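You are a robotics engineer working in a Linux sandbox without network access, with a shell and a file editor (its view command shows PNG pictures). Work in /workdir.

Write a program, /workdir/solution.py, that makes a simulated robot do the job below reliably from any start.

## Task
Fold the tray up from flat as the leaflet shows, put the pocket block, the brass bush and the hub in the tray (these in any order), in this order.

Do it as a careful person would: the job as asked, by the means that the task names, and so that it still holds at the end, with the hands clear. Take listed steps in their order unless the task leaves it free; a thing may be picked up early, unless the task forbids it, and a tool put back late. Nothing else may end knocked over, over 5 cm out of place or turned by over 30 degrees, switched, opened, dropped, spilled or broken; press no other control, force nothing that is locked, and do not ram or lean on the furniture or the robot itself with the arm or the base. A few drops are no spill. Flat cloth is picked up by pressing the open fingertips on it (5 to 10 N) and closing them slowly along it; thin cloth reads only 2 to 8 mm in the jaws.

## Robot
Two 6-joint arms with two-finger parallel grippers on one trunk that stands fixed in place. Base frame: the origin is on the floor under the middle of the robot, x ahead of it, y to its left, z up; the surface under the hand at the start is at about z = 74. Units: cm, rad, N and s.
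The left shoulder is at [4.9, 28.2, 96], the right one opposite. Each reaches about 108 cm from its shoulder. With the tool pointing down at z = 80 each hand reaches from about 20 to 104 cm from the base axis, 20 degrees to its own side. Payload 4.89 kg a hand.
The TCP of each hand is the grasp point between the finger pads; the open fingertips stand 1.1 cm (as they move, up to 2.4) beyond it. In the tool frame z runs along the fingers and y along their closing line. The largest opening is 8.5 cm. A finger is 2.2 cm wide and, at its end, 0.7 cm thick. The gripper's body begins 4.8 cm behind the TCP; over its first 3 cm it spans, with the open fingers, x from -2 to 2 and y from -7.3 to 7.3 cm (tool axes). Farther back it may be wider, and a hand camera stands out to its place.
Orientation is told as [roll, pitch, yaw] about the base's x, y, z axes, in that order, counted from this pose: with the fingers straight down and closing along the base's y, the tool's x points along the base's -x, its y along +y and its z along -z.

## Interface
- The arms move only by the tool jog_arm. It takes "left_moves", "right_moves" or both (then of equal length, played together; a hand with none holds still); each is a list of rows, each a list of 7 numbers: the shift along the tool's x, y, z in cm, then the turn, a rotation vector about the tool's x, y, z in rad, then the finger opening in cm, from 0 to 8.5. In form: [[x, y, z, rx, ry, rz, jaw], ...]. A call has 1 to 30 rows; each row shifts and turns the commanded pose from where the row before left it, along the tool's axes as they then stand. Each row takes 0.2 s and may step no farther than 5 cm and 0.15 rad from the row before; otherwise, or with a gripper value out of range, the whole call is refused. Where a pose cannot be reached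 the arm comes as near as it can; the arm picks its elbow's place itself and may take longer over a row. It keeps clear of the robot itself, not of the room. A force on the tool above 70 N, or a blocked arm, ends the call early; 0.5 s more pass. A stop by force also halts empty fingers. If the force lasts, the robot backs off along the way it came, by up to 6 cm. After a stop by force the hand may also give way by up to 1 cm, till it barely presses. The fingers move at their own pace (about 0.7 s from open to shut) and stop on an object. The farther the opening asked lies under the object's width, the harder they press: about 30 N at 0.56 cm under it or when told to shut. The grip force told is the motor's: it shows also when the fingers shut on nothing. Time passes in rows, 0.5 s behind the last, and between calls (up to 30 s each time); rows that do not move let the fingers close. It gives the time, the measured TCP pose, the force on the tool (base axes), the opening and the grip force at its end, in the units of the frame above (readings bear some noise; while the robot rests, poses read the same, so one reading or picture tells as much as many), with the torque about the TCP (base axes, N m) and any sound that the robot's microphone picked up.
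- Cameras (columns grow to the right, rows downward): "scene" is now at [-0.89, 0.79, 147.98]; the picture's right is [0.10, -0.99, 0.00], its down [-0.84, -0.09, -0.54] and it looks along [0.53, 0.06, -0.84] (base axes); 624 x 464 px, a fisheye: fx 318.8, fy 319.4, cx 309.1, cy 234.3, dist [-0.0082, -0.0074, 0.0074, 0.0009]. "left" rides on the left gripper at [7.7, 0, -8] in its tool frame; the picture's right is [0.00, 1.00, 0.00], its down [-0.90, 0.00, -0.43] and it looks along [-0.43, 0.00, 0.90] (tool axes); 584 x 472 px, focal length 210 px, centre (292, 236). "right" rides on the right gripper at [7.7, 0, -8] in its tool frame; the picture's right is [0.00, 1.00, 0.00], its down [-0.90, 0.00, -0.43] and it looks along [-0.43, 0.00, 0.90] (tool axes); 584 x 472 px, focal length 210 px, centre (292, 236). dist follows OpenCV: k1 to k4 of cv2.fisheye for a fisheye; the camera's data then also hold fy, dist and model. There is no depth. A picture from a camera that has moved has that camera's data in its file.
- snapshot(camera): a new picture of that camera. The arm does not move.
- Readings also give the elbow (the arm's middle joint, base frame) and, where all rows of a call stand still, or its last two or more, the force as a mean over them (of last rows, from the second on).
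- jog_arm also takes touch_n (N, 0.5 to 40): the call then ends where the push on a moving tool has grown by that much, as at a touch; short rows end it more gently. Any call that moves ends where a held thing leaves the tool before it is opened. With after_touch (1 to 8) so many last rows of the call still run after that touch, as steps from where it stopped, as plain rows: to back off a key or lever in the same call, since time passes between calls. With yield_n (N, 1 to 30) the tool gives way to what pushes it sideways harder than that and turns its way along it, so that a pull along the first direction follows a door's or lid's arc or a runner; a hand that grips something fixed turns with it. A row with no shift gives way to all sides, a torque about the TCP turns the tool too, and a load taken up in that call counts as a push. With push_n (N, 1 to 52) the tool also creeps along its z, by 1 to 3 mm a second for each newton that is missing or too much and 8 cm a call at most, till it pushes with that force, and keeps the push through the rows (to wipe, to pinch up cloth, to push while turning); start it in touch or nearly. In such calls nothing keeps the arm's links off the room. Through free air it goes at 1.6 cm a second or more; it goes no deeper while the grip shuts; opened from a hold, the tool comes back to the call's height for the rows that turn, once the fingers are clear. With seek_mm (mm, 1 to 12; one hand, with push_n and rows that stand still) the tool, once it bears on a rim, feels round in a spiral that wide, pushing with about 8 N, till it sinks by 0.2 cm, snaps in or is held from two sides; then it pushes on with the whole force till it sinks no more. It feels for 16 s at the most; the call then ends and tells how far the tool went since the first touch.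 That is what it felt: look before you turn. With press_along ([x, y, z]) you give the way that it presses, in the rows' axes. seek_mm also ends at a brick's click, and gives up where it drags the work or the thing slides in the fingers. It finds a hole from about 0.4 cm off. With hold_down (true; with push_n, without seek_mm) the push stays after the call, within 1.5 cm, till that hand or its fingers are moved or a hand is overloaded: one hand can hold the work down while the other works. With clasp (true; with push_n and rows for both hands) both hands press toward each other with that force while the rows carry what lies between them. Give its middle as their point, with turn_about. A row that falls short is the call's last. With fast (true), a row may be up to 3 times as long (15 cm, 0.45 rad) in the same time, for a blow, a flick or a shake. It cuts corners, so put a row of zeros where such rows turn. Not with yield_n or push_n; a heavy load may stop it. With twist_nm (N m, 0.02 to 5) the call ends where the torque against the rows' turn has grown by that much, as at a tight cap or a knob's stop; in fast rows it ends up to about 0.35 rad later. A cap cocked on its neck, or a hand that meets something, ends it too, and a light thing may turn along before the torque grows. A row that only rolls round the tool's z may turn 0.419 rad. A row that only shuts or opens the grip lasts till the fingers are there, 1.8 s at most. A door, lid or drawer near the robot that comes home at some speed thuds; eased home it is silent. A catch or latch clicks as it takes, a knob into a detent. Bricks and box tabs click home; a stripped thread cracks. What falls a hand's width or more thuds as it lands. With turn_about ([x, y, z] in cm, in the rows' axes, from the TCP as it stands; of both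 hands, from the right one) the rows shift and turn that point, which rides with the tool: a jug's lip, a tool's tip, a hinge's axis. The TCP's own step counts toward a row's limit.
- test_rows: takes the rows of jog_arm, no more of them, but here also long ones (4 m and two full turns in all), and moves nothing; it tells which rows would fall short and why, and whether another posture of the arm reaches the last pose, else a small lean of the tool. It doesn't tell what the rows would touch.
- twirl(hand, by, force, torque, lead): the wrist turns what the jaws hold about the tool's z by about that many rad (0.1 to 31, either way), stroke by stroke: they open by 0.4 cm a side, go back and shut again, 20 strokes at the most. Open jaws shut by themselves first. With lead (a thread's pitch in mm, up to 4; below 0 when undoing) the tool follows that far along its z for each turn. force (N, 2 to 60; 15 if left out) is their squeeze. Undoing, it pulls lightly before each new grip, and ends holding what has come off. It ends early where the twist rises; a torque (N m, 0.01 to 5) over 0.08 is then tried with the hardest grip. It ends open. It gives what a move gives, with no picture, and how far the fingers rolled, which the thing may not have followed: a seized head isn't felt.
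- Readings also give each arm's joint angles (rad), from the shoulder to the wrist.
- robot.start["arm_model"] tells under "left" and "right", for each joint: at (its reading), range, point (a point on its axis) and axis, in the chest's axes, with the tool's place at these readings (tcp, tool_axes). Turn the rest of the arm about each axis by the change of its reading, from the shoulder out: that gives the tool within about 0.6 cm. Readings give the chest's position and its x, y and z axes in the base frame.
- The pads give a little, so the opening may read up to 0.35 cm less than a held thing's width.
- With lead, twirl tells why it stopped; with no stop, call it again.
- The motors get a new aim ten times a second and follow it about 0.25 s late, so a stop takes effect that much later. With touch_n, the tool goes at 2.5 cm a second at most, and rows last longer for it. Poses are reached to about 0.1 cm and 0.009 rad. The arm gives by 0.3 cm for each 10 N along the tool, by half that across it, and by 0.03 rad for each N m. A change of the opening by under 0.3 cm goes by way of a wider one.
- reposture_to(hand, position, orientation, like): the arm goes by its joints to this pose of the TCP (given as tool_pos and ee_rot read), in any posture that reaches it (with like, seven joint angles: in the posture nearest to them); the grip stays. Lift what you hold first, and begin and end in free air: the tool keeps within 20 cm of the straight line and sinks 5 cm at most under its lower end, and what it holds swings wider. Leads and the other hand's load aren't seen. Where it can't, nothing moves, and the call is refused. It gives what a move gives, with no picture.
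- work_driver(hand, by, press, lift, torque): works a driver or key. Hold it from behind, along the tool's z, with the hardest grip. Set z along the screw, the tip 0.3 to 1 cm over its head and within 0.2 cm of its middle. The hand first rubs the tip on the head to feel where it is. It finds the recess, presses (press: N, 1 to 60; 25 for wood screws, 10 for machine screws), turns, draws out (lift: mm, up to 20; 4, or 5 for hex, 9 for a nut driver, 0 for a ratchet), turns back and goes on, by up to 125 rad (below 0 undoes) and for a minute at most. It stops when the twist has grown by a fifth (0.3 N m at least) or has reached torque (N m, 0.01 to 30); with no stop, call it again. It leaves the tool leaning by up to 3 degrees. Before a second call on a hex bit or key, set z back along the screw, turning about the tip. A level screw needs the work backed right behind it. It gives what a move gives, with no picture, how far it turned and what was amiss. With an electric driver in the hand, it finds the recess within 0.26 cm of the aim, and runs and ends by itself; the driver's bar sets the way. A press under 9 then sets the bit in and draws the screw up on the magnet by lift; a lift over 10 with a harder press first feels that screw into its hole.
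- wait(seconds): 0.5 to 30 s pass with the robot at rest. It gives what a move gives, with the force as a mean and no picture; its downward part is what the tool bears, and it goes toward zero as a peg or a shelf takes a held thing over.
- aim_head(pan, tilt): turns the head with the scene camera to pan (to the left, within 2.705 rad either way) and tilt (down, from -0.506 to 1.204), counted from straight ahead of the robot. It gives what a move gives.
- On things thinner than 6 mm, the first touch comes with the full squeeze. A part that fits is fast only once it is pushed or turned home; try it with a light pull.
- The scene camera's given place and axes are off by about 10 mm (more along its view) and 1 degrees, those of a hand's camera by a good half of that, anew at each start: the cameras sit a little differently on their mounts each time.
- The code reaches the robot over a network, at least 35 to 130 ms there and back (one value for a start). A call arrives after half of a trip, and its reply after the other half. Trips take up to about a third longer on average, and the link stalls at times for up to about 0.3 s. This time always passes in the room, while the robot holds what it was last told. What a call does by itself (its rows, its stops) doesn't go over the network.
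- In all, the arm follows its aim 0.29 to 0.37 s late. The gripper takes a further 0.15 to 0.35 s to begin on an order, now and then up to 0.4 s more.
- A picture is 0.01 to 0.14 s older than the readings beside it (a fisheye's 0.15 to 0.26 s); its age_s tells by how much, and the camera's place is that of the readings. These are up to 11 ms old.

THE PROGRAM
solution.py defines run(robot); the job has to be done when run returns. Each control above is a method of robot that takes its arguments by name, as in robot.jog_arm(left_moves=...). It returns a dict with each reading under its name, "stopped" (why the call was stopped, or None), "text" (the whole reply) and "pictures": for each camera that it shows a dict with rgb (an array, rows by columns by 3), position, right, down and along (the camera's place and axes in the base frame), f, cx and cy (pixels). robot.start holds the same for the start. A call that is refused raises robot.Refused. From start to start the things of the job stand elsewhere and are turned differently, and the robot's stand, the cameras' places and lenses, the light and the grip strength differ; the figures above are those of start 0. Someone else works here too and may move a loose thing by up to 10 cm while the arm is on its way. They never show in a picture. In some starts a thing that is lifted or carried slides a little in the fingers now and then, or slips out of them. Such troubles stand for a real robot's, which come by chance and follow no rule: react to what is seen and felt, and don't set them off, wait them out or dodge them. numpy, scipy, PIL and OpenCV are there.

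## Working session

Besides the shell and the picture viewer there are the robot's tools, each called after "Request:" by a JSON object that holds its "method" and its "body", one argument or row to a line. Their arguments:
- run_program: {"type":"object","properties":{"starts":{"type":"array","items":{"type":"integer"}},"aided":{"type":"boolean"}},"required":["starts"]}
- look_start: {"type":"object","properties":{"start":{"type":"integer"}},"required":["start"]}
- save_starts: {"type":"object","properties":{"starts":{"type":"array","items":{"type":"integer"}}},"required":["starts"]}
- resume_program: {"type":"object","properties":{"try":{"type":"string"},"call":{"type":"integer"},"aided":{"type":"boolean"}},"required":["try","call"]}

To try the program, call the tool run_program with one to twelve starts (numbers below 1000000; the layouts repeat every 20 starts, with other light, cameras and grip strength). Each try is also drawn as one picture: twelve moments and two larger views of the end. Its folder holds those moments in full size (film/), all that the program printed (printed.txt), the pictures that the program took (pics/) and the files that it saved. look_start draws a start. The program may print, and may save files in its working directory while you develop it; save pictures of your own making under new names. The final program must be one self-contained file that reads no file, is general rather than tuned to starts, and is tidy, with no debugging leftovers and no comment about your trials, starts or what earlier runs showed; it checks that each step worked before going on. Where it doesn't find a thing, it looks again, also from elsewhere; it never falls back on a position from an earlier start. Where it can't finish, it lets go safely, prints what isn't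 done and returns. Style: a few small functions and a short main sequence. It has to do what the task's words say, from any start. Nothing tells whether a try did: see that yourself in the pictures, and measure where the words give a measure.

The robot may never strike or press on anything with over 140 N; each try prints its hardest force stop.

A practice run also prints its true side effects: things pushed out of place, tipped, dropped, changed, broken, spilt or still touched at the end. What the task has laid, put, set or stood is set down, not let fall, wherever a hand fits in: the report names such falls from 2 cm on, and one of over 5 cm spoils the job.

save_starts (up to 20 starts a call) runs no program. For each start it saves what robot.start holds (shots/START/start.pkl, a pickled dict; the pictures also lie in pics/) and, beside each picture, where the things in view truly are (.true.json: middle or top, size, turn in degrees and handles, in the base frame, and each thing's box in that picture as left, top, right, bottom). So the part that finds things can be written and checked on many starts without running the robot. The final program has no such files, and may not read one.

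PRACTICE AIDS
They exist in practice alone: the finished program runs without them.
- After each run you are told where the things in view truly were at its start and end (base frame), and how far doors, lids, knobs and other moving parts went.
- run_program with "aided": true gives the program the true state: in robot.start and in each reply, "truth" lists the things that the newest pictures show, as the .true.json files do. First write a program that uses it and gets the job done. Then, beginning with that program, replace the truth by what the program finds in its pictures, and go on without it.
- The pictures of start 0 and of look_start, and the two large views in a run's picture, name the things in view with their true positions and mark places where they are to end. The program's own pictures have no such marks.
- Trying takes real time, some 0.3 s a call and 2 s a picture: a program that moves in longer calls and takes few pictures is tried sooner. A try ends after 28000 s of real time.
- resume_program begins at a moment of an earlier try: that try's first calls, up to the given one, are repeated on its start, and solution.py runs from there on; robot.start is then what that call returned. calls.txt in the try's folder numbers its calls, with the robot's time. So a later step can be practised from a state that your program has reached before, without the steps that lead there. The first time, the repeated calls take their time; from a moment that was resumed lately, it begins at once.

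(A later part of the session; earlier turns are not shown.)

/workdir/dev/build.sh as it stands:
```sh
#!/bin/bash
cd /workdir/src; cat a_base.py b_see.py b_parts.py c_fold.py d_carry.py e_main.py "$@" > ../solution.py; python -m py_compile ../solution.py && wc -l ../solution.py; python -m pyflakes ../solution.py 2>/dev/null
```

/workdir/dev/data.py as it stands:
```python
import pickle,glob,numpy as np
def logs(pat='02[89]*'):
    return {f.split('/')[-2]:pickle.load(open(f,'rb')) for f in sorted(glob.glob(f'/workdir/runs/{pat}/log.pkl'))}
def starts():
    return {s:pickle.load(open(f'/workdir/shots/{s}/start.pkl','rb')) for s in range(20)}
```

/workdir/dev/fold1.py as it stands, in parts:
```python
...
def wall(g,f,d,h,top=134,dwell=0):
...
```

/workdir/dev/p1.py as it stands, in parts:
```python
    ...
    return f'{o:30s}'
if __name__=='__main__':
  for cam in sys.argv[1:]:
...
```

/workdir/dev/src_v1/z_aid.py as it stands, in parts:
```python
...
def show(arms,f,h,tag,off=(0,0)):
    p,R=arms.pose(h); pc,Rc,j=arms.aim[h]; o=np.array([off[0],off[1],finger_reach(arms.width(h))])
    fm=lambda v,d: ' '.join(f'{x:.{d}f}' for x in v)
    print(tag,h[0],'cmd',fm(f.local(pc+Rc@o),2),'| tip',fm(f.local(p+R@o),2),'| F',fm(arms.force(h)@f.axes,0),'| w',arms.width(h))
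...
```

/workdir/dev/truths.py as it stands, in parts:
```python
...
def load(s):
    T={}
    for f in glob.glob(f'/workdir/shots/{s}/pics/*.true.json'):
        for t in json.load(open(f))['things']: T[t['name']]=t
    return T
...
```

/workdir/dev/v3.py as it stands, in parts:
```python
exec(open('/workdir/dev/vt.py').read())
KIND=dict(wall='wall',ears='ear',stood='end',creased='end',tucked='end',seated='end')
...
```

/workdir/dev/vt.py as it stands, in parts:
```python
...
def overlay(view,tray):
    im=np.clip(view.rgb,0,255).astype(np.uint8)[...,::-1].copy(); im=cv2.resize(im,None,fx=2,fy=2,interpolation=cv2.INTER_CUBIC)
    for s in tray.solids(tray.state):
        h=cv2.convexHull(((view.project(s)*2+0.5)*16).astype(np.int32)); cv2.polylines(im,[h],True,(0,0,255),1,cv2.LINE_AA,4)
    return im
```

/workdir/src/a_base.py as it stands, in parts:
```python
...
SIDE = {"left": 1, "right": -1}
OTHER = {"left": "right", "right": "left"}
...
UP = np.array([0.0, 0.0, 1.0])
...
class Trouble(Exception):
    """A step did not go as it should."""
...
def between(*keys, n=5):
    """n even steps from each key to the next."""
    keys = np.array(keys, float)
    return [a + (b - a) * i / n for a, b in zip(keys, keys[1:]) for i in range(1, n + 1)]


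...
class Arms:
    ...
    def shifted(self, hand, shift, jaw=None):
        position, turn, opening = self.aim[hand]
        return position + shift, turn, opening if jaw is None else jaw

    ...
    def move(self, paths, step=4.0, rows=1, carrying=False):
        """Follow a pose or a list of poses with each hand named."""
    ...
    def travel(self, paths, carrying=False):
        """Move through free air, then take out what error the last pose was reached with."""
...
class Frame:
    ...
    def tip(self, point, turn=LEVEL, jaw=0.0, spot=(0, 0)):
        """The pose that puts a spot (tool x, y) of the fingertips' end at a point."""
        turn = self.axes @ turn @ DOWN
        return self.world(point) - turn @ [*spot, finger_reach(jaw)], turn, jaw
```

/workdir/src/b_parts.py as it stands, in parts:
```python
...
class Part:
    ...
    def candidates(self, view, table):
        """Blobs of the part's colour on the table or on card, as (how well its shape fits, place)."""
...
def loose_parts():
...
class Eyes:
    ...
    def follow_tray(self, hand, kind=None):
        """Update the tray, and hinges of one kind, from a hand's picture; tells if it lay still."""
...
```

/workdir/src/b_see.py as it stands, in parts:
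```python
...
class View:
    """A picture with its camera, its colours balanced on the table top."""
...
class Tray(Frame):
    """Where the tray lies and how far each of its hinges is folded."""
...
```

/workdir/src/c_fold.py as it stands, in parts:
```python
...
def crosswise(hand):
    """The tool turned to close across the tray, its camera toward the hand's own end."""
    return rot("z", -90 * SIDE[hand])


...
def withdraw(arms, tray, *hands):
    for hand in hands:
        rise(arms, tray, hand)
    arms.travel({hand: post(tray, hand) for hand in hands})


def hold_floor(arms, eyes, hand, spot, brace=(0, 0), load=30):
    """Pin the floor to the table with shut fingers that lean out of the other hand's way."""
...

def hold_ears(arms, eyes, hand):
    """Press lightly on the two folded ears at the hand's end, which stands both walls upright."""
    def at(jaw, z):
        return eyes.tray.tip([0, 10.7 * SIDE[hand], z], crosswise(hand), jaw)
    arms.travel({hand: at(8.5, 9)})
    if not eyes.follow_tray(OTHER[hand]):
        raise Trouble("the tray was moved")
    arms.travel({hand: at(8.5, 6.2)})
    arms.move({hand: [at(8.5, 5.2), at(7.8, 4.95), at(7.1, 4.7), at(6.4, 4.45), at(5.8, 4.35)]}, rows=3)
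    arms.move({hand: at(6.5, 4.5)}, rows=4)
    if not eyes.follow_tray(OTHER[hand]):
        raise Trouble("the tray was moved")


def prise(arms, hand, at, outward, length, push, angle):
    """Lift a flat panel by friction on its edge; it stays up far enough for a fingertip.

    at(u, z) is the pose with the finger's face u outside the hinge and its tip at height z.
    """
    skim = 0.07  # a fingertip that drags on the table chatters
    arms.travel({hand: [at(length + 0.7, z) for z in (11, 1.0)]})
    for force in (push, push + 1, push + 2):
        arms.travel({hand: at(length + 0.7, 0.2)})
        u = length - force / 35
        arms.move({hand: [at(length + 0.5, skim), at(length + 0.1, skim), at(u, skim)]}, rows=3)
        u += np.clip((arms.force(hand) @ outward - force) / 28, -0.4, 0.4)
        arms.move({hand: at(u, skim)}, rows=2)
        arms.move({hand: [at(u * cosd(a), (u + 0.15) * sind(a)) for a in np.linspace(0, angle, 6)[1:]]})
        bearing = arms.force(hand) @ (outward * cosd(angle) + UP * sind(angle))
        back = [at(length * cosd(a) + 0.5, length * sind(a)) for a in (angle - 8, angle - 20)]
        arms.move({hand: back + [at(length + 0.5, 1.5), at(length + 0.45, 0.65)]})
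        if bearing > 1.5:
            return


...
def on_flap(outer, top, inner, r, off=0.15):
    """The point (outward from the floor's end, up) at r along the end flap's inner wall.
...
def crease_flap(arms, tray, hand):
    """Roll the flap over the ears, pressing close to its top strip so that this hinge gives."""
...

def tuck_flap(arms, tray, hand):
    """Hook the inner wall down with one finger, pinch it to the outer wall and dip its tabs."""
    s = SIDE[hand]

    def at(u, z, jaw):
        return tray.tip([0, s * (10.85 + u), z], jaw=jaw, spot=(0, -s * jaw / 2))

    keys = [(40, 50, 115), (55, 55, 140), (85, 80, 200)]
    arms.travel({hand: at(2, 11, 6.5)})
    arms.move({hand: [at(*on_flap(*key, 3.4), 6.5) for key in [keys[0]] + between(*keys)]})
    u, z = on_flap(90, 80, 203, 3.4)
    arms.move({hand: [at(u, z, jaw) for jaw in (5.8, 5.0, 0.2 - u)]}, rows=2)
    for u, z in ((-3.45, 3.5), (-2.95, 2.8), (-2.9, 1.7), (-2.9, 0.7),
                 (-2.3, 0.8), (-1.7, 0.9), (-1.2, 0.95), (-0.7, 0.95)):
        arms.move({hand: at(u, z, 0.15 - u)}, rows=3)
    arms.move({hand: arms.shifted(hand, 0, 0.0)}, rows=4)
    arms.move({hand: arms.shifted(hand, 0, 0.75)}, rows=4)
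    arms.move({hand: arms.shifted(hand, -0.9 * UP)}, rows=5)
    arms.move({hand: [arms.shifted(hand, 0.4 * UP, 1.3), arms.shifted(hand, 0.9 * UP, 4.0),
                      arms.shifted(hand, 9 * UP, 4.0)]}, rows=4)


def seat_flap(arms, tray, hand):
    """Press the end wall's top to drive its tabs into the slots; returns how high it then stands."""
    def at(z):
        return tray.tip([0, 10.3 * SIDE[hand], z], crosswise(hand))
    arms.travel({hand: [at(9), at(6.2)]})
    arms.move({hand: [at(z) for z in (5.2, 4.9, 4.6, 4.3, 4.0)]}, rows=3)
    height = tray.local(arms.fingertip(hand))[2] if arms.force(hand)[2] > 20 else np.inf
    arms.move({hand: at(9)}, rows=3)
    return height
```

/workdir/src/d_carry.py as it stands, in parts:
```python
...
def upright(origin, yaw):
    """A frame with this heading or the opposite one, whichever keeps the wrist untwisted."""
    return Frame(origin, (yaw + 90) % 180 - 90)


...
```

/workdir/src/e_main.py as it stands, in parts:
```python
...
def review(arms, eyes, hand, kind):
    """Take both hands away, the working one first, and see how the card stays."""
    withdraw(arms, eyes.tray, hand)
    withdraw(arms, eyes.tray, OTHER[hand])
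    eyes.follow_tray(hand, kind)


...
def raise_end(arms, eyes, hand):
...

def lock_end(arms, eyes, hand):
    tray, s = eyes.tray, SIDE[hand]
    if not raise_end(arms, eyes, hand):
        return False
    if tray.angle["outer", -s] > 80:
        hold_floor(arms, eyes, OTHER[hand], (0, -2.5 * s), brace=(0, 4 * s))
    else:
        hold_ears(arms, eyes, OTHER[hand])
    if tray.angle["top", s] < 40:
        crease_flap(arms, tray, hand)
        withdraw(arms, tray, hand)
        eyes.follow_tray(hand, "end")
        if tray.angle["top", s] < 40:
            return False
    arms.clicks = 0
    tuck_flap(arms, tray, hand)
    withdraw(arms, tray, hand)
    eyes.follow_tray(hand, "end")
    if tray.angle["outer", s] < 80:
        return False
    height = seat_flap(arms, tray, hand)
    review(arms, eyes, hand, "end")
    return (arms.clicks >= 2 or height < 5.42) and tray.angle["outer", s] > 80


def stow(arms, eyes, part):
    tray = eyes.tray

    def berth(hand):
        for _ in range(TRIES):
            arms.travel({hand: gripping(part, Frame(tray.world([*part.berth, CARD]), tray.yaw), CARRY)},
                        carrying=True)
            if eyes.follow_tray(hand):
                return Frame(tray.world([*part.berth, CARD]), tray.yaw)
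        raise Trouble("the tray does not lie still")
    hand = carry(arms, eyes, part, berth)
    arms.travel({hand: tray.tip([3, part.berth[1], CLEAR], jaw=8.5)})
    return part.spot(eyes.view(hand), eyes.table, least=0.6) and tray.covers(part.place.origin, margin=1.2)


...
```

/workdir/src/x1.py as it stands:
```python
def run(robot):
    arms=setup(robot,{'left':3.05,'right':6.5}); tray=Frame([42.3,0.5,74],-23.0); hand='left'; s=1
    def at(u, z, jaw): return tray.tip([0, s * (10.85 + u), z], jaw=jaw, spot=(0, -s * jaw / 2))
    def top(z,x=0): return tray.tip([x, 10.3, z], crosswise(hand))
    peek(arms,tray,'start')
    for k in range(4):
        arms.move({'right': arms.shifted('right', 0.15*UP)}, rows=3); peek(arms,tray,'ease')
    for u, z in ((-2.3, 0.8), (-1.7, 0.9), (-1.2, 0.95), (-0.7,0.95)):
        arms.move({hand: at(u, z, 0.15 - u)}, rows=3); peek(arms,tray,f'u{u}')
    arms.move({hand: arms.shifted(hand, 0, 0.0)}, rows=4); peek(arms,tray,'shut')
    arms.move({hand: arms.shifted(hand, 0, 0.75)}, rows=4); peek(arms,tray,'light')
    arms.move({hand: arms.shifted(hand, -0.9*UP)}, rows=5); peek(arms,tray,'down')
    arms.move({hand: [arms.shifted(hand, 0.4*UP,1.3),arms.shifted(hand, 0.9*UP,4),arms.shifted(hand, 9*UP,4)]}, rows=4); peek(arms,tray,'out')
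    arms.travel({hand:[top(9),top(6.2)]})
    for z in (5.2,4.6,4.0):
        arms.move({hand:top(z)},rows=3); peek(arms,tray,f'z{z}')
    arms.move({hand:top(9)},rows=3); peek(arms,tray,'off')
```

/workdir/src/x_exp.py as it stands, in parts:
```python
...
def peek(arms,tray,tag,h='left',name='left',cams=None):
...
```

```bash
cd /workdir && python - <<'EOF'
s=open('src/x1.py').read()
s=s.replace("""    for k in range(4):
        arms.move({'right': arms.shifted('right', 0.15*UP)}, rows=3); peek(arms,tray,'ease')""","""    for dz in (0.6,0.15,0.15,0.1):
        arms.move({'right': arms.shifted('right', dz*UP)}, rows=3); peek(arms,tray,'ease')""")
open('src/x1.py','w').write(s)
EOF
dev/build.sh x_exp.py x1.py
```

```text
1165 ../solution.py
```

Request:
{"method": "resume_program", "body": {
  "try": "032_start7",
  "call": 153,
  "aided": true
}}

```text
start 7: the program ran to its end; ended at 370 s after 35 calls; force stops 0; side effects: none; picture: runs/040_start7/film.png
truly, at the start (base frame, cm): tray middle [42.3, 0.5, 74.1], turned -112.0 degrees; pocket block middle [49.9, 28.8, 75.1], turned -177.0 degrees; tray inside top [42.7, 0.4, 74.3], turned -112.0 degrees; brass bush middle [47.1, -43.9, 75.6], turned 144.0 degrees; hub middle [59.5, -35.1, 75.3], turned 20.0 degrees; tray leaflet middle [68.3, -5.1, 87.3], turned -100.0 degrees; tray left back ear middle [55.3, 9.5, 74.1], turned to 0.0 degrees (shut 90.0, open 0.0); tray left outer wall middle [47.4, 12.9, 74.1], turned to 0.0 degrees (shut 90.0, open 0.0); tray left wall top middle [48.5, 15.6, 74.1], turned to 0.0 degrees (shut 90.0, open 0.0); tray back wall middle [50.4, -2.8, 74.1], turned to 0.0 degrees (shut 90.0, open 0.0); tray left inner wall middle [49.6, 18.2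, 74.1], turned to 0.0 degrees (shut 90.0, open 0.0); tray left front ear middle [39.4, 16.0, 74.1], turned to 0.0 degrees (shut 90.0, open 0.0); tray front wall middle [34.3, 3.8, 74.1], turned to 0.0 degrees (shut 90.0, open 0.0); tray right back ear middle [45.3, -14.9, 74.1], turned to 0.0 degrees (shut 90.0, open 0.0); tray right outer wall middle [37.3, -11.9, 74.1], turned to 0.0 degrees (shut 90.0, open 0.0); tray right inner wall middle [35.1, -17.2, 74.1], turned to 0.0 degrees (shut 90.0, open 0.0)
truly, at the end (base frame, cm): tray middle [42.4, 0.3, 74.1], turned -113.0 degrees; pocket block middle [49.9, 28.8, 75.1], turned -177.0 degrees; tray inside top [42.8, 0.2, 74.3], turned -113.0 degrees; brass bush middle [47.1, -43.9, 75.6], turned 144.0 degrees; tray right front ear middle [34.8, -8.0, 76.8], turned to 86.4 degrees (shut 90.0, open 0.0); tray right back ear middle [41.6, -10.9, 76.8], turned to 85.7 degrees (shut 90.0, open 0.0); tray left wall top middle [46.5, 10.0, 79.3], turned to 89.3 degrees (shut 90.0, open 0.0); tray right outer wall middle [37.2, -12.0, 74.2], turned to 0.6 degrees (shut 90.0, open 0.0); tray left inner wall middle [46.4, 9.7, 76.8], turned to 89.9 degrees (shut 90.0, open 0.0); tray left outer wall middle [46.7, 10.3, 76.7], turned to 89.4 degrees (shut 90.0, open 0.0); tray right wall top middle [36.0, -14.6, 74.2], turned to 0.3 degrees (shut 90.0, open 0.0); tray left front ear middle [43.1, 11.5, 76.8], turned to 89.5 degrees (shut 90.0, open 0.0); tray left back ear middle [49.9, 8.6, 76.8], turned to 89.5 degrees (shut 90.0, open 0.0); tray right inner wall middle [34.9, -17.3, 74.3], turned to 0.2 degrees (shut 90.0, open 0.0); tray front wall middle [36.5, 2.8, 76.7], turned to 84.6 degrees (shut 90.0, open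 0.0); tray back wall middle [48.3, -2.2, 76.7], turned to 84.6 degrees (shut 90.0, open 0.0)
truly, parts that move: tray left back ear turns from 90 (shut) to 0 (open) degrees: 0 at the start, 0 to 89.6 on the way, 89.5 at the end; tray left outer wall turns from 90 (shut) to 0 (open) degrees: 0 at the start, 0 to 89.8 on the way, 89.4 at the end; tray left wall top turns from 90 (shut) to 0 (open) degrees: 0 at the start, 0 to 98.3 on the way, 89.3 at the end; tray back wall turns from 90 (shut) to 0 (open) degrees: 0 at the start, 0 to 91.6 on the way, 84.6 at the end; tray left inner wall turns from 90 (shut) to 0 (open) degrees: 0 at the start, 0 to 106.2 on the way, 89.9 at the end; tray left front ear turns from 90 (shut) to 0 (open) degrees: 0 at the start, 0 to 89.8 on the way, 89.5 at the end; tray front wall turns from 90 (shut) to 0 (open) degrees: 0 at the start, 0 to 91.5 on the way, 84.6 at the end; tray right back ear turns from 90 (shut) to 0 (open) degrees: 0 at the start, 0 to 90.9 on the way, 85.7 at the end
start   89.4 98.0 45.7 u -3.653 | 91.5 91.6 - - | tip -0.08 9.36 0.51 F -0 -2 1 w 4.53/0 clicks 0 oth 4.65 F 18.9
ease    89.2 98.1 54.8 u -2.960 | 89.9 91.5 - - | tip -0.08 9.37 0.37 F -1 -1 0 w 3.18/3 clicks 0 oth 4.77 F 7.7
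ease    89.1 98.2 54.8 u -2.951 | 89.2 91.5 - - | tip -0.08 9.37 0.36 F -0 0 -1 w 3.18/3 clicks 0 oth 4.80 F 5.4
ease    89.0 98.3 54.8 u -2.942 | 88.7 91.5 - - | tip -0.07 9.38 0.36 F -0 1 -1 w 3.14/2 clicks 0 oth 4.86 F 4.4
ease    88.9 98.3 54.8 u -2.941 | 88.6 91.5 - - | tip -0.08 9.37 0.36 F 1 -0 0 w 3.14/3 clicks 0 oth 4.87 F 4.2
u-2.3   88.8 96.3 63.3 u -2.418 | 85.6 91.3 - - | tip -0.08 9.67 0.76 F -1 0 -1 w 2.68/5 clicks 0 oth 5.53 F -0.2
u-1.7   88.7 84.5 80.9 u -1.927 | 84.0 90.9 89.3 - | tip -0.09 10.00 0.89 F 1 -1 -1 w 2.21/8 clicks 0 oth 5.54 F 0.8
u-1.2   89.1 74.6 96.8 u -1.386 | 83.3 90.5 89.5 89.5 | tip -0.04 10.22 0.93 F -1 0 -1 w 1.67/8 clicks 0 oth 5.54 F -0.1
u-0.7   89.8 74.0 106.1 u -0.615 | 83.4 83.6 89.8 89.6 | tip -0.03 10.49 0.92 F 0 -0 -1 w 0.92/2 clicks 0 oth 5.54 F 0.4
shut    89.7 75.0 105.3 u -0.600 | 83.5 83.6 89.5 89.5 | tip -0.03 10.49 0.90 F 0 0 -1 w 0.92/26 clicks 0 oth 5.55 F 0.1
light   89.7 75.0 105.2 u -0.609 | 83.5 83.6 89.5 89.5 | tip -0.03 10.49 1.00 F 0 -0 -1 w 0.92/4 clicks 0 oth 5.54 F -0.6
down    89.7 77.5 102.9 u -0.598 | 83.7 83.7 89.5 89.5 | tip -0.03 10.46 0.34 F -1 -0 6 w 0.92/5 clicks 0 oth 5.54 F -0.5
out     89.5 78.0 101.0 u -0.724 | 83.7 83.7 89.5 89.5 | tip -0.04 10.52 9.12 F 0 0 -1 w 4.00/0 clicks 0 oth 5.54 F 0.2
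z5.2    89.5 80.5 98.6 u -0.720 | 83.9 83.9 89.5 89.5 | tip 0.01 10.20 5.47 F -2 -0 10 w 0.01/17 clicks 2 oth 5.54 F 0.4
z4.6    89.5 85.7 93.5 u -0.719 | 84.2 84.2 89.5 89.5 | tip 0.02 10.16 5.41 F -9 0 23 w 0.01/17 clicks 2 oth 5.56 F -0.5
z4.0    89.5 89.8 89.9 u -0.677 | 84.5 84.5 89.5 89.5 | tip 0.04 10.14 5.36 F -8 -1 36 w 0.01/18 clicks 2 oth 5.57 F 0.2
off     89.4 89.3 89.9 u -0.721 | 84.6 84.6 89.5 89.5 | tip -0.03 10.06 9.05 F 0 1 -0 w 0.01/21 clicks 2 oth 5.54 F -0.1
```

```bash
cd /workdir && python - <<'EOF'
s=open('src/c_fold.py').read()
old=s[s.index('def hold_ears('):s.index('def prise(')]
new='''def on_ears(tray, hand, z, jaw=6.5):
    """The pose with a fingertip over each of the two folded ears at the hand's end."""
    return tray.tip([0, 10.7 * SIDE[hand], z], crosswise(hand), jaw)


def hold_ears(arms, eyes, hand):
    """Press lightly on the ears at the hand's end, which stands both walls upright."""
    tray = eyes.tray
    arms.travel({hand: on_ears(tray, hand, 9, 8.5)})
    if not eyes.follow_tray(OTHER[hand]):
        raise Trouble("the tray was moved")
    arms.travel({hand: on_ears(tray, hand, 6.2, 8.5)})
    arms.move({hand: [on_ears(tray, hand, *key)
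                      for key in ((5.2, 8.5), (4.95, 7.8), (4.7, 7.1), (4.45, 6.4), (4.35, 5.8))]}, rows=3)
    arms.move({hand: on_ears(tray, hand, 4.5)}, rows=4)
    if not eyes.follow_tray(OTHER[hand], "wall"):
        raise Trouble("the tray was moved")


'''
s=s.replace(old,new)
old=s[s.index('def tuck_flap('):s.index('def seat_flap(')]
new='''def astride(tray, hand, u, z, jaw):
    """The pose astride the end wall, with the inner finger's face u outside the floor's end."""
    s = SIDE[hand]
    return tray.tip([0, s * (10.85 + u), z], jaw=jaw, spot=(0, -s * jaw / 2))


def hook_flap(arms, tray, hand):
    """Hook the inner wall down into the tray with one finger, the other behind the outer wall."""
    keys = [(40, 50, 115), (55, 55, 140), (85, 80, 200)]
    arms.travel({hand: astride(tray, hand, 2, 11, 6.5)})
    arms.move({hand: [astride(tray, hand, *on_flap(*key, 3.4), 6.5) for key in [keys[0]] + between(*keys)]})
    u, z = on_flap(90, 80, 203, 3.4)
    arms.move({hand: [astride(tray, hand, u, z, jaw) for jaw in (5.8, 5.0, 0.2 - u)]}, rows=2)
    for u, z in ((-3.45, 3.5), (-2.95, 2.8), (-2.9, 1.7), (-2.9, 0.7)):
        arms.move({hand: astride(tray, hand, u, z, 0.15 - u)}, rows=3)


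def pinch_flap(arms, tray, hand):
    """Pinch the inner wall to the outer one and draw it down, so that its tabs dip into the slots."""
    for u, z in ((-2.3, 0.8), (-1.7, 0.9), (-1.2, 0.95), (-0.7, 0.95)):
        arms.move({hand: astride(tray, hand, u, z, 0.15 - u)}, rows=3)
    arms.move({hand: arms.shifted(hand, 0, 0.0)}, rows=4)
    arms.move({hand: arms.shifted(hand, 0, 0.75)}, rows=4)
    arms.move({hand: arms.shifted(hand, -0.9 * UP)}, rows=5)
    arms.move({hand: [arms.shifted(hand, 0.4 * UP, 1.3), arms.shifted(hand, 0.9 * UP, 4.0),
                      arms.shifted(hand, 9 * UP, 4.0)]}, rows=4)


'''
s=s.replace(old,new)
open('src/c_fold.py','w').write(s)
s=open('src/e_main.py').read()
old=s[s.index('def lock_end('):s.index('def stow(')]
new='''def lock_end(arms, eyes, hand):
    tray, s, helper = eyes.tray, SIDE[hand], OTHER[hand]
    if not raise_end(arms, eyes, hand):
        return False
    walls_loose = tray.angle["outer", -s] < 80
    if walls_loose:
        hold_ears(arms, eyes, helper)
    else:
        hold_floor(arms, eyes, helper, (0, -2.5 * s), brace=(0, 4 * s))
    if tray.angle["top", s] < 40:
        crease_flap(arms, tray, hand)
        withdraw(arms, tray, hand)
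        eyes.follow_tray(hand, "end")
        if tray.angle["top", s] < 40:
            return False
    arms.clicks = 0
    hook_flap(arms, tray, hand)
    if walls_loose:  # a wall pressed past upright would get under the end's top strip and prop it up
        arms.move({helper: on_ears(tray, helper, 5.1)}, rows=3)
    pinch_flap(arms, tray, hand)
    withdraw(arms, tray, hand)
    eyes.follow_tray(hand, "end")
    if tray.angle["outer", s] < 80:
        return False
    height = seat_flap(arms, tray, hand)
    locked = arms.clicks >= 2 or height < 5.42
    if locked and walls_loose:
        arms.move({helper: on_ears(tray, helper, 4.4)}, rows=5)
    review(arms, eyes, hand, "end")
    return locked and tray.angle["outer", s] > 80


'''
s=s.replace(old,new)
open('src/e_main.py','w').write(s)
EOF
cat dev/vt.py; cat dev/mont.py; grep -h "PART\|hover" runs/032_start12/trace.txt | cut -c1-200 | head -30;  grep -h "PART" runs/032_start13/trace.txt runs/032_start15/trace.txt runs/032_start7/trace.txt runs/032_start19/trace.txt| cut -c1-200 | head -70
```

```text
import sys,time; sys.path.insert(0,'/workdir/dev')
from data import *
np.set_printoptions(suppress=True,precision=2,linewidth=200)
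exec(open('/workdir/src/a_base.py').read()+open('/workdir/src/b_see.py').read()+open('/workdir/src/b_parts.py').read())
SHORT={'front wall':('wall',-1),'back wall':('wall',1),'left front ear':('ear',-1,1),'left back ear':('ear',1,1),'right front ear':('ear',-1,-1),'right back ear':('ear',1,-1),'left outer wall':('outer',1),'left wall top':('top',1),'left inner wall':('inner',1),'right outer wall':('outer',-1),'right wall top':('top',-1),'right inner wall':('inner',-1)}
def true_state(T):
    t=T['tray']; tr=Tray([*t['centre'][:2],74],(t['yaw']+180)%180-90)
    for k in tr.angle: tr.angle[k]=np.nan
    pts=[]
    for k,v in SHORT.items():
        v=v if t['yaw']<0 else (v[0],*[-x for x in v[1:]])
        if 'tray '+k in T:
            tr.angle[v]=T['tray '+k]['now']
            if v[0] in('outer','top','inner'): pts.append(tr.local(T['tray '+k]['centre'])[:2])
    if len(pts)>3 and min(p[1] for p in pts)<0<max(p[1] for p in pts):
        P=np.array(pts+[[0,0]]); k,x0=np.polyfit(P[:,1],P[:,0],1); tr.yaw-=np.degrees(k); tr.origin+=tr.axes[:,0]*x0
    return tr
def overlay(view,tray):
    im=np.clip(view.rgb,0,255).astype(np.uint8)[...,::-1].copy(); im=cv2.resize(im,None,fx=2,fy=2,interpolation=cv2.INTER_CUBIC)
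    for s in tray.solids(tray.state):
        h=cv2.convexHull(((view.project(s)*2+0.5)*16).astype(np.int32)); cv2.polylines(im,[h],True,(0,0,255),1,cv2.LINE_AA,4)
    return im
import sys,glob,cv2,numpy as np
run=sorted(glob.glob(f'runs/{sys.argv[1]}*'))[0]; fs=sorted(f for f in glob.glob(run+'/pics/*.png') if '/000_' not in f)
sel=sys.argv[2] if len(sys.argv)>2 else ':'
fs=[fs[i] for i in eval(sel)] if sel.startswith('[') else eval(f'fs[{sel}]')
cols=int(sys.argv[3]) if len(sys.argv)>3 else 3; sc=float(sys.argv[4]) if len(sys.argv)>4 else 0.8
ims=[]
for f in fs:
    im=cv2.imread(f)
    if 'scene' not in f: im=im[::-1,::-1]
    im=cv2.resize(im,(int(584*sc),int(472*sc)),interpolation=cv2.INTER_AREA if sc<1 else cv2.INTER_CUBIC); cv2.putText(im,f.split('/')[-1][:-4],(4,18),0,0.6,(0,255,255),2); ims.append(im)
while len(ims)%cols: ims.append(ims[0]*0)
cv2.imwrite('mine/m.png',np.vstack([np.hstack(ims[i:i+cols]) for i in range(0,len(ims),cols)]))
print(len(glob.glob(run+'/pics/*.png'))-3,'pictures')
  2 PART pocket block True fits 0.88 0.66 51.2 37.6 err 0.47 -2.50 yaw 1 z 75.1 tilt 0
276 586s stow/carry/pick_up/hover |L c -19.02 22.21 12.53 t -19.13 21.97 12.34 F 0 -0 0 w 8.49/0  
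277 PART pocket block True fits 0.93 50.8 40.1 err 0.07 0.03 yaw -0 z 75.1 tilt 0
278 587s stow/carry/pick_up/hover |L c -20.91 23.93 12.53 t -20.90 23.84 12.34 F 0 1 -0 w 8.49/0  
279 PART pocket block True fits 0.93 50.8 40.0 err 0.07 -0.08 yaw 1 z 75.1 tilt 0
280 588s stow/carry/pick_up/hover |L c -20.85 23.85 7.53 t -20.90 23.73 7.57 F -0 0 0 w 8.49/0  
281 PART pocket block True fits 0.93 50.8 40.1 err 0.12 0.03 yaw -0 z 75.1 tilt 0
288 604s stow/carry/pick_up/hover |L c -20.87 23.97 12.54 t -20.73 23.97 12.51 F -0 -0 -1 w 8.52/0  
289 PART pocket block True fits 0.93 45.8 36.7 err 0.13 0.07 yaw 0 z 75.1 tilt 0
290 606s stow/carry/pick_up/hover |L c -22.59 18.14 12.54 t -22.58 18.20 12.60 F -0 0 0 w 8.52/0  
291 PART pocket block True fits 0.93 45.8 36.7 err 0.11 0.07 yaw -2 z 75.1 tilt 0
292 607s stow/carry/pick_up/hover |L c -22.61 18.13 7.54 t -22.54 17.98 7.45 F -1 -1 0 w 8.52/0  
293 PART pocket block False fits 0.49 45.8 36.7 err 0.11 0.07 yaw -2 z 75.1 tilt 0
298 PART pocket block True fits 0.87 0.67 0.42 46.3 34.3 err 0.60 -2.30 yaw -1 z 75.1 tilt 0
300 619s stow/carry/pick_up/hover |L c -20.74 16.59 12.54 t -20.61 16.79 12.35 F 1 -0 0 w 8.51/0  
301 PART pocket block True fits 0.92 45.8 36.6 err 0.11 -0.01 yaw 1 z 75.1 tilt 0
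302 620s stow/carry/pick_up/hover |L c -22.56 18.06 12.54 t -22.49 17.93 12.48 F -0 0 -0 w 8.51/0  
303 PART pocket block True fits 0.92 0.47 45.8 36.6 err 0.09 -0.03 yaw -0 z 75.1 tilt 0
304 622s stow/carry/pick_up/hover |L c -22.56 18.04 7.54 t -22.58 18.20 7.64 F 0 -0 -0 w 8.51/0  
305 PART pocket block False fits 0.46 45.8 36.6 err 0.09 -0.03 yaw -0 z 75.1 tilt 0
311 PART pocket block True fits 0.88 0.67 0.42 46.3 34.3 err 0.60 -2.29 yaw -1 z 75.1 tilt 0
313 635s stow/carry/pick_up/hover |L c -20.75 16.59 12.54 t -20.69 16.71 12.32 F -1 0 0 w 8.50/0  
314 PART pocket block True fits 0.92 45.8 36.6 err 0.08 -0.04 yaw 0 z 75.1 tilt 0
315 636s stow/carry/pick_up/hover |L c -22.57 18.03 12.54 t -22.46 17.95 12.63 F -0 0 -0 w 8.50/0  
316 PART pocket block True fits 0.92 45.8 36.6 err 0.10 -0.01 yaw 1 z 75.1 tilt 0
317 638s stow/carry/pick_up/hover |L c -22.57 18.06 7.54 t -22.69 18.08 7.42 F -1 0 1 w 8.50/0  
318 PART pocket block False fits 0.48 45.8 36.6 err 0.10 -0.01 yaw 1 z 75.1 tilt 0
  2 PART pocket block True fits 0.89 69.7 23.6 err 1.61 0.78 yaw -0 z 75.1 tilt 0
  2 PART brass bush True fits 0.79 70.6 -56.5 err 1.72 -0.15 yaw -43 z 75.6 tilt 0
275 PART pocket block False fits 0.46 69.7 23.6 err 1.61 0.78 yaw -0 z 75.1 tilt 0
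281 PART pocket block True fits 0.83 69.5 23.9 err 1.44 1.08 yaw -3 z 75.1 tilt 0
284 PART pocket block True fits 0.65 68.2 22.9 err 0.14 0.10 yaw 0 z 75.1 tilt 0
286 PART pocket block False fits 0.44 68.2 22.9 err 0.14 0.10 yaw 0 z 75.1 tilt 0
290 PART pocket block True fits 0.78 69.6 24.0 err 1.46 1.15 yaw -4 z 75.1 tilt 0
293 PART pocket block True fits 0.69 68.2 22.9 err 0.12 0.10 yaw -1 z 75.1 tilt 0
295 PART pocket block False fits 0.45 68.2 22.9 err 0.12 0.10 yaw -1 z 75.1 tilt 0
299 PART pocket block True fits 0.79 69.5 23.9 err 1.44 1.08 yaw -3 z 75.1 tilt 0
302 PART pocket block True fits 0.65 68.2 22.9 err 0.11 0.10 yaw -0 z 75.1 tilt 0
304 PART pocket block False fits 0.44 68.2 22.9 err 0.11 0.10 yaw -0 z 75.1 tilt 0
  2 PART pocket block True fits 0.92 0.64 46.6 33.3 err 0.42 -1.69 yaw -3 z 75.1 tilt 0
 20 PART hub False fits 0.54 36.8 -25.7 err 0.12 0.10 yaw 31 z 75.3 tilt 0
 48 PART hub True fits 0.72 36.7 -25.7 err -0.02 0.11 yaw 28 z 75.3 tilt 0
 50 PART hub False fits  36.7 -25.7 err -0.02 0.11 yaw 28 z 75.3 tilt 0
 57 PART hub True fits 0.83 36.8 -25.7 err 0.08 0.09 yaw 12 z 75.3 tilt 0
 59 PART hub False fits  36.8 -25.7 err 0.08 0.09 yaw 12 z 75.3 tilt 0
 66 PART hub True fits 0.64 36.7 -25.8 err 0.04 0.01 yaw -4 z 75.3 tilt 0
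 68 PART hub False fits  36.7 -25.8 err 0.04 0.01 yaw -4 z 75.3 tilt 0
 75 PART hub True fits 0.78 36.7 -25.7 err 0.02 0.13 yaw 29 z 75.3 tilt 0
 77 PART hub False fits  36.7 -25.7 err 0.02 0.13 yaw 29 z 75.3 tilt 0
  2 PART pocket block True fits 0.92 0.62 49.2 29.9 err -0.72 1.13 yaw 1 z 75.1 tilt 0
  2 PART hub True fits 0.91 59.9 -33.7 err 0.39 1.36 yaw -47 z 75.3 tilt 0
  2 PART brass bush True fits 0.86 48.1 -43.2 err 0.96 0.65 yaw -4 z 75.6 tilt 0
383 PART pocket block True fits 0.92 50.0 28.8 err 0.07 0.01 yaw -1 z 75.1 tilt 0
385 PART pocket block False fits 0.59 50.0 28.8 err 0.07 0.01 yaw -1 z 75.1 tilt 0
391 PART pocket block True fits 0.91 0.55 49.2 29.9 err -0.73 1.12 yaw -0 z 75.1 tilt 0
394 PART pocket block True fits 0.94 50.0 28.8 err 0.06 -0.00 yaw 0 z 75.1 tilt 0
396 PART pocket block False fits 0.40 50.0 28.8 err 0.06 -0.00 yaw 0 z 75.1 tilt 0
402 PART pocket block True fits 0.92 0.70 49.2 29.9 err -0.73 1.12 yaw 3 z 75.1 tilt 0
405 PART pocket block True fits 0.92 49.9 28.8 err -0.04 -0.02 yaw 0 z 75.1 tilt 0
407 PART pocket block False fits 0.40 49.9 28.8 err -0.04 -0.02 yaw 0 z 75.1 tilt 0
412 PART pocket block True fits 0.91 0.67 49.2 29.9 err -0.73 1.12 yaw -0 z 75.1 tilt 0
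415 PART pocket block True fits 0.93 49.9 28.8 err 0.05 0.02 yaw 1 z 75.1 tilt 0
417 PART pocket block True fits 0.64 50.0 28.8 err 0.09 -0.03 yaw 1 z 75.1 tilt 0
430 PART pocket block True fits 0.94 45.6 5.5 err -0.03 0.00 yaw 0 z 75.4 tilt 0
433 PART hub True fits 0.93 59.3 -35.2 err -0.18 -0.07 yaw -44 z 75.3 tilt 0
435 PART hub True fits 0.95 0.18 59.3 -35.1 err -0.21 -0.04 yaw -47 z 75.3 tilt 0
448 PART hub True fits 0.91 40.4 -1.8 err -0.14 0.13 yaw -22 z 75.6 tilt 0
451 PART brass bush True fits 0.93 47.1 -43.9 err 0.02 -0.03 yaw 14 z 75.6 tilt 0
453 PART brass bush True fits 0.93 47.1 -43.9 err -0.01 -0.01 yaw 14 z 75.6 tilt 0
466 PART brass bush True fits 0.82 45.4 -3.9 err 0.11 -0.15 yaw 14 z 75.9 tilt 0
  2 PART pocket block True fits 0.88 67.2 33.1 err 1.48 -2.01 yaw 1 z 75.1 tilt 0
  2 PART hub True fits 0.92 72.0 -41.2 err 0.26 -2.35 yaw -8 z 75.3 tilt 0
  2 PART brass bush True fits 0.83 44.7 -24.0 err 0.32 -1.76 yaw -46 z 75.6 tilt 0
 20 PART brass bush True fits 0.94 44.4 -22.2 err -0.01 0.05 yaw -49 z 75.6 tilt 0
 22 PART brass bush True fits 0.92 44.5 -22.1 err 0.05 0.06 yaw -49 z 75.6 tilt 0
 38 PART brass bush True fits 0.93 44.3 -22.1 err -0.02 0.01 yaw -49 z 75.6 tilt 0
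 40 PART brass bush True fits 0.93 44.2 -22.1 err -0.06 0.01 yaw -49 z 75.6 tilt 0
 57 PART brass bush True fits 0.94 44.3 -22.0 err -0.05 0.04 yaw -47 z 75.6 tilt 0
 59 PART brass bush True fits 0.93 44.4 -21.9 err 0.03 0.06 yaw -47 z 75.6 tilt 0
 75 PART brass bush True fits 0.94 44.4 -21.9 err -0.02 0.02 yaw -49 z 75.6 tilt 0
 77 PART brass bush True fits 0.92 44.4 -21.8 err -0.04 0.08 yaw -46 z 75.6 tilt 0
```

```bash
cd /workdir && cat > dev/show.py <<'EOF'
# show.py run:n[:part] ...  -> mine/m.png : picture and the part's colour mask
exec(open('/workdir/dev/vt.py').read())
import pickle,glob
cache={}
def entry(run,n):
    if run not in cache: cache[run]=pickle.load(open(glob.glob(f'/workdir/runs/{run}/log.pkl')[0],'rb'))
    return min(cache[run],key=lambda e:abs(e['n']-n))
if __name__=='__main__':
    ims=[]; cols=int(sys.argv[1]); sc=float(sys.argv[2])
    for a in sys.argv[3:]:
        run,n,*p=a.split(':'); e=entry(run,int(n)); v=View(e['pic'],e['table'],e['mount'])
        im=np.clip(v.rgb,0,255).astype(np.uint8)[...,::-1].copy()
        if p and p[0]=='t':
            t=Tray([0,0,e['table']],0); t.state=e['state']; im=cv2.resize(overlay(v,t),v.shape[::-1],interpolation=cv2.INTER_AREA)
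        elif p:
            part=[q for q in loose_parts() if p[0] in q.name][0]; m=part.colour(v).astype(np.uint8)
            cv2.drawContours(im,cv2.findContours(m,cv2.RETR_LIST,cv2.CHAIN_APPROX_NONE)[0],-1,(0,0,255),1)
        im=cv2.resize(im,(int(584*sc),int(472*sc)),interpolation=cv2.INTER_AREA if sc<1 else cv2.INTER_CUBIC); cv2.putText(im,f"{run[3:]}:{e['n']}",(4,18),0,0.6,(0,255,255),2); ims.append(im)
    while len(ims)%cols: ims.append(ims[0]*0)
    cv2.imwrite('/workdir/mine/m.png',np.vstack([np.hstack(ims[i:i+cols]) for i in range(0,len(ims),cols)]))
EOF
python dev/show.py 3 0.9 032_start12:293:block 032_start13:275:block 032_start13:286:block 032_start7:396:block 032_start15:20:hub 032_start15:50:hub; awk '$1>=281 && $1<=288' runs/032_start12/trace.txt | cut -c1-250
```

```text
281 PART pocket block True fits 0.93 50.8 40.1 err 0.12 0.03 yaw -0 z 75.1 tilt 0
282 590s stow/carry/pick_up |L c -20.87 23.97 6.49 t -20.85 23.96 6.46 F -1 0 -0 w 6.97/0  
283 593s stow/carry/pick_up/lower |L c -20.85 23.99 0.96 t -20.83 23.99 2.12 F 0 1 1 w 6.97/0 STOP stopped in row 11 (left hand): the force on the tool changed by as much as was asked; the commanded pose now l 
284 595s let_go/rise |L c -20.83 23.99 12.00 t -20.90 23.97 11.75 F -1 1 -0 w 6.97/0  
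285 596s withdraw/rise |L c -20.83 23.99 12.25 t -20.86 23.97 12.21 F -0 0 0 w 6.97/0  
286 600s withdraw |L c 3.00 12.00 15.00 t 2.82 11.85 14.94 F 0 0 0 w 0.01/36 |R c 3.00 -12.00 15.00 t 3.12 -12.23 15.06 F -1 1 0 w 0.00/36  
287 602s stow/carry/pick_up |R c 20.94 -29.36 22.00 t 20.96 -29.11 22.02 F -0 -1 -0 w 8.52/0  
288 604s stow/carry/pick_up/hover |L c -20.87 23.97 12.54 t -20.73 23.97 12.51 F -0 -0 -1 w 8.52/0  
```

View /workdir/mine/m.png

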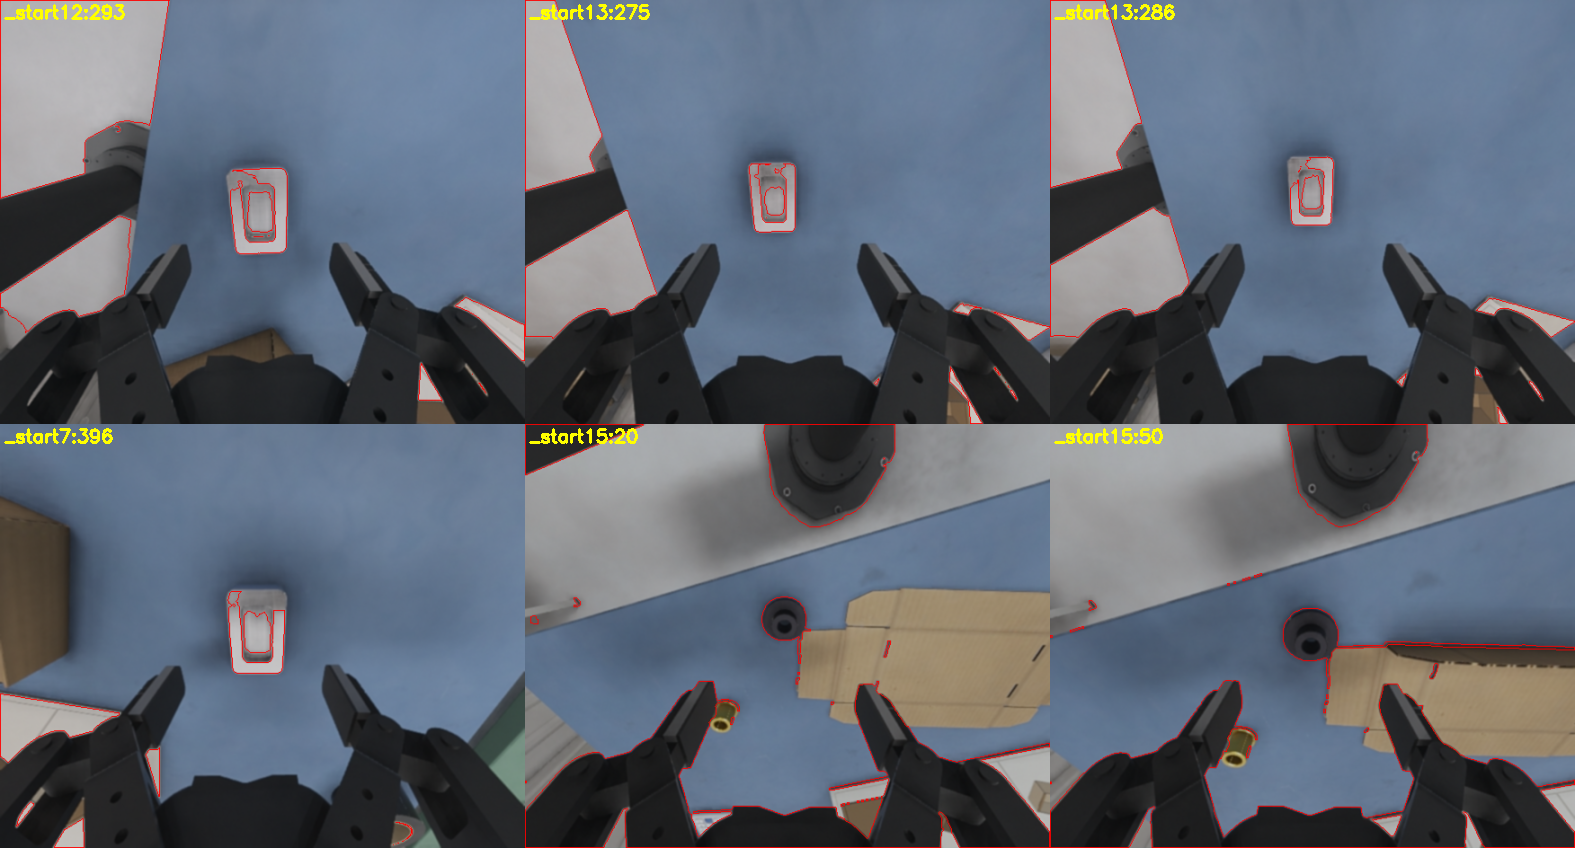

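```bash
cd /workdir && nproc && cat dev/p1.py | head -30 && cat > dev/p3.py <<'EOF'
# part finder on logged pictures: python dev/p3.py 'glob' [verbose]
exec(open('/workdir/dev/vt.py').read())
import pickle,glob,multiprocessing as mp
cv2.setNumThreads(1)
def job(a):
    run,e=a; v=View(e['pic'],e['table'],e['mount']); out=[]
    for p in loose_parts():
        t=e['truth'].get(p.name); C=list(p.candidates(v,e['table'])); tol=4.5 if e['cam']=='scene' or not e['mount'].any() else 2
        near=[c for c in C if t and np.linalg.norm(c[1].origin[:2]-t['centre'][:2])<tol]
        best=max(near,key=lambda c:c[0],default=None); false=max([c for c in C if not any(c is n for n in near)],key=lambda c:c[0],default=None)
        held=t and t['centre'][2]>76.5
        out.append((run,e['n'],e['cam'],e['tag'],p.name,bool(t) and not held,best and best[0],best and np.linalg.norm(best[1].origin[:2]-t['centre'][:2]),
                    best and abs((best[1].yaw-t['yaw']+90)%180-90)*(not p.round),false and false[0],false and false[1].origin[:2].round(0),e['mount'].any(),bool(t)))
    return out
if __name__=='__main__':
    J=[(f.split('/')[-2],e) for g in sys.argv[1].split(',') for f in sorted(glob.glob(f'/workdir/runs/{g}*/log.pkl')) for e in pickle.load(open(f,'rb'))]
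    R=sum(mp.Pool().map(job,J,8),[])
    for name in ('pocket block','hub','brass bush'):
        r=[x for x in R if x[4]==name]
        key=[x for x in r if x[5] and (('hover' in x[3] or x[3].startswith('stow/view') or x[3]=='stow') and x[2]==('left' if 'block' in name else 'right') or x[2]=='scene' and x[1]<4)]
        print(name,'key views',len(key),'fits',np.sort([x[6] or 0 for x in key])[:12],'low:',[(x[0],x[1],x[3][-12:],round(x[6] or 0,2)) for x in key if (x[6] or 0)<0.78][:12])
        ok=[x for x in r if x[5] and x[6] and x[6]>0.78 and x[11]]
        print('  seen',len(ok),'of',sum(x[5] for x in r),'err',np.percentile([x[7] for x in ok],[50,95,100]),'yaw',np.percentile([x[8] for x in ok],[50,95,100]))
        F=sorted([x for x in r if x[9]],key=lambda x:-x[9])[:6]; print('  false',[(x[0][3:],x[1],round(x[9],2),tuple(x[10]),x[12]) for x in F])
EOF
time python dev/p3.py 032,031
```

```text
2
exec(open('/workdir/dev/vt.py').read())
from truths import load
def rep(v,T,p):
    c=sorted(p.candidates(v,74),key=lambda x:-x[0]); t=np.array(T[p.name]['centre'][:2])
    good=[x for x in c if np.linalg.norm(x[1].origin[:2]-t)<5]; bad=[x for x in c if x not in good]
    vis=v.shows(v.project(np.array([T[p.name]['centre']])),15)[0]
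    o=(f"{good[0][0]:.2f} d{np.linalg.norm(good[0][1].origin[:2]-t):.2f}"+('' if p.round else f" y{(good[0][1].yaw-T[p.name]['yaw']+90)%180-90:.0f}")) if good else ('MISS' if vis else '-')
    if bad and bad[0][0]>0.5: o+=f" X{bad[0][0]:.2f}@{bad[0][1].origin[0]:.0f},{bad[0][1].origin[1]:.0f}"
    return f'{o:30s}'
if __name__=='__main__':
  for cam in sys.argv[1:]:
    for s,st in starts().items():
        t0=time.time(); T=load(s); v=View(st['pictures'][cam],74)
        print(f'{s:2d}',cam[0],'|'.join(rep(v,T,p) for p in loose_parts()),f'{time.time()-t0:.1f}')
pocket block key views 34 fits [0.4  0.4  0.44 0.44 0.45 0.46 0.46 0.48 0.49 0.59 0.64 0.65] low: [('032_start12', 293, 'ick_up/hover', 0.49), ('032_start12', 305, 'ick_up/hover', 0.46), ('032_start12', 318, 'ick_up/hover', 0.48), ('032_start13', 275, 'ick_up/hover', 0.46), ('032_start13', 284, 'ick_up/hover', 0.65), ('032_start13', 286, 'ick_up/hover', 0.44), ('032_start13', 293, 'ick_up/hover', 0.69), ('032_start13', 295, 'ick_up/hover', 0.45), ('032_start13', 302, 'ick_up/hover', 0.65), ('032_start13', 304, 'ick_up/hover', 0.44), ('032_start7', 385, 'ick_up/hover', 0.59), ('032_start7', 396, 'ick_up/hover', 0.4)]
  seen 64 of 302 err [0.14 0.19 0.23] yaw [0.3  1.69 2.29]
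  false [('_start19', 57, 0.76, (np.float64(82.0), np.float64(-23.0)), True), ('_start19', 20, 0.75, (np.float64(82.0), np.float64(-23.0)), True), ('_start19', 38, 0.73, (np.float64(82.0), np.float64(-23.0)), True), ('_start19', 75, 0.72, (np.float64(82.0), np.float64(-23.0)), True), ('_start7', 402, 0.7, (np.float64(90.0), np.float64(-43.0)), True), ('_start7', 412, 0.67, (np.float64(90.0), np.float64(-43.0)), True)]
hub key views 29 fits [0. 0. 0. 0. 0. 0. 0. 0. 0. 0. 0. 0.] low: [('032_start15', 20, 'ick_up/hover', 0.54), ('032_start15', 48, 'ick_up/hover', 0.72), ('032_start15', 50, 'ick_up/hover', 0), ('032_start15', 59, 'ick_up/hover', 0), ('032_start15', 66, 'ick_up/hover', 0.64), ('032_start15', 68, 'ick_up/hover', 0), ('032_start15', 75, 'ick_up/hover', 0.78), ('032_start15', 77, 'ick_up/hover', 0), ('032_start19', 20, 'ick_up/hover', 0), ('032_start19', 22, 'ick_up/hover', 0), ('032_start19', 38, 'ick_up/hover', 0), ('032_start19', 40, 'ick_up/hover', 0)]
  seen 94 of 302 err [0.23 0.31 0.53] yaw [0. 0. 0.]
  false [('_start7', 343, 0.46, (np.float64(47.0), np.float64(5.0)), True), ('_start7', 353, 0.45, (np.float64(47.0), np.float64(5.0)), True), ('_start7', 451, 0.24, (np.float64(87.0), np.float64(-45.0)), True), ('_start7', 435, 0.18, (np.float64(88.0), np.float64(-45.0)), True), ('_start7', 126, 0.18, (np.float64(55.0), np.float64(8.0)), True), ('_start13', 144, 0.18, (np.float64(76.0), np.float64(-23.0)), True)]
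brass bush key views 29 fits [0.79 0.79 0.82 0.82 0.83 0.84 0.84 0.84 0.84 0.85 0.85 0.85] low: []
  seen 87 of 298 err [0.15 0.38 0.57] yaw [0. 0. 0.]
  false [('_start12', 2, 0.41, (np.float64(9.0), np.float64(58.0)), True), ('_start12', 298, 0.38, (np.float64(10.0), np.float64(58.0)), True), ('_start12', 311, 0.38, (np.float64(10.0), np.float64(58.0)), True), ('_start12', 12, 0.36, (np.float64(50.0), np.float64(43.0)), True)]
real	0m10.363s
user	0m17.308s
sys	0m1.749s
```

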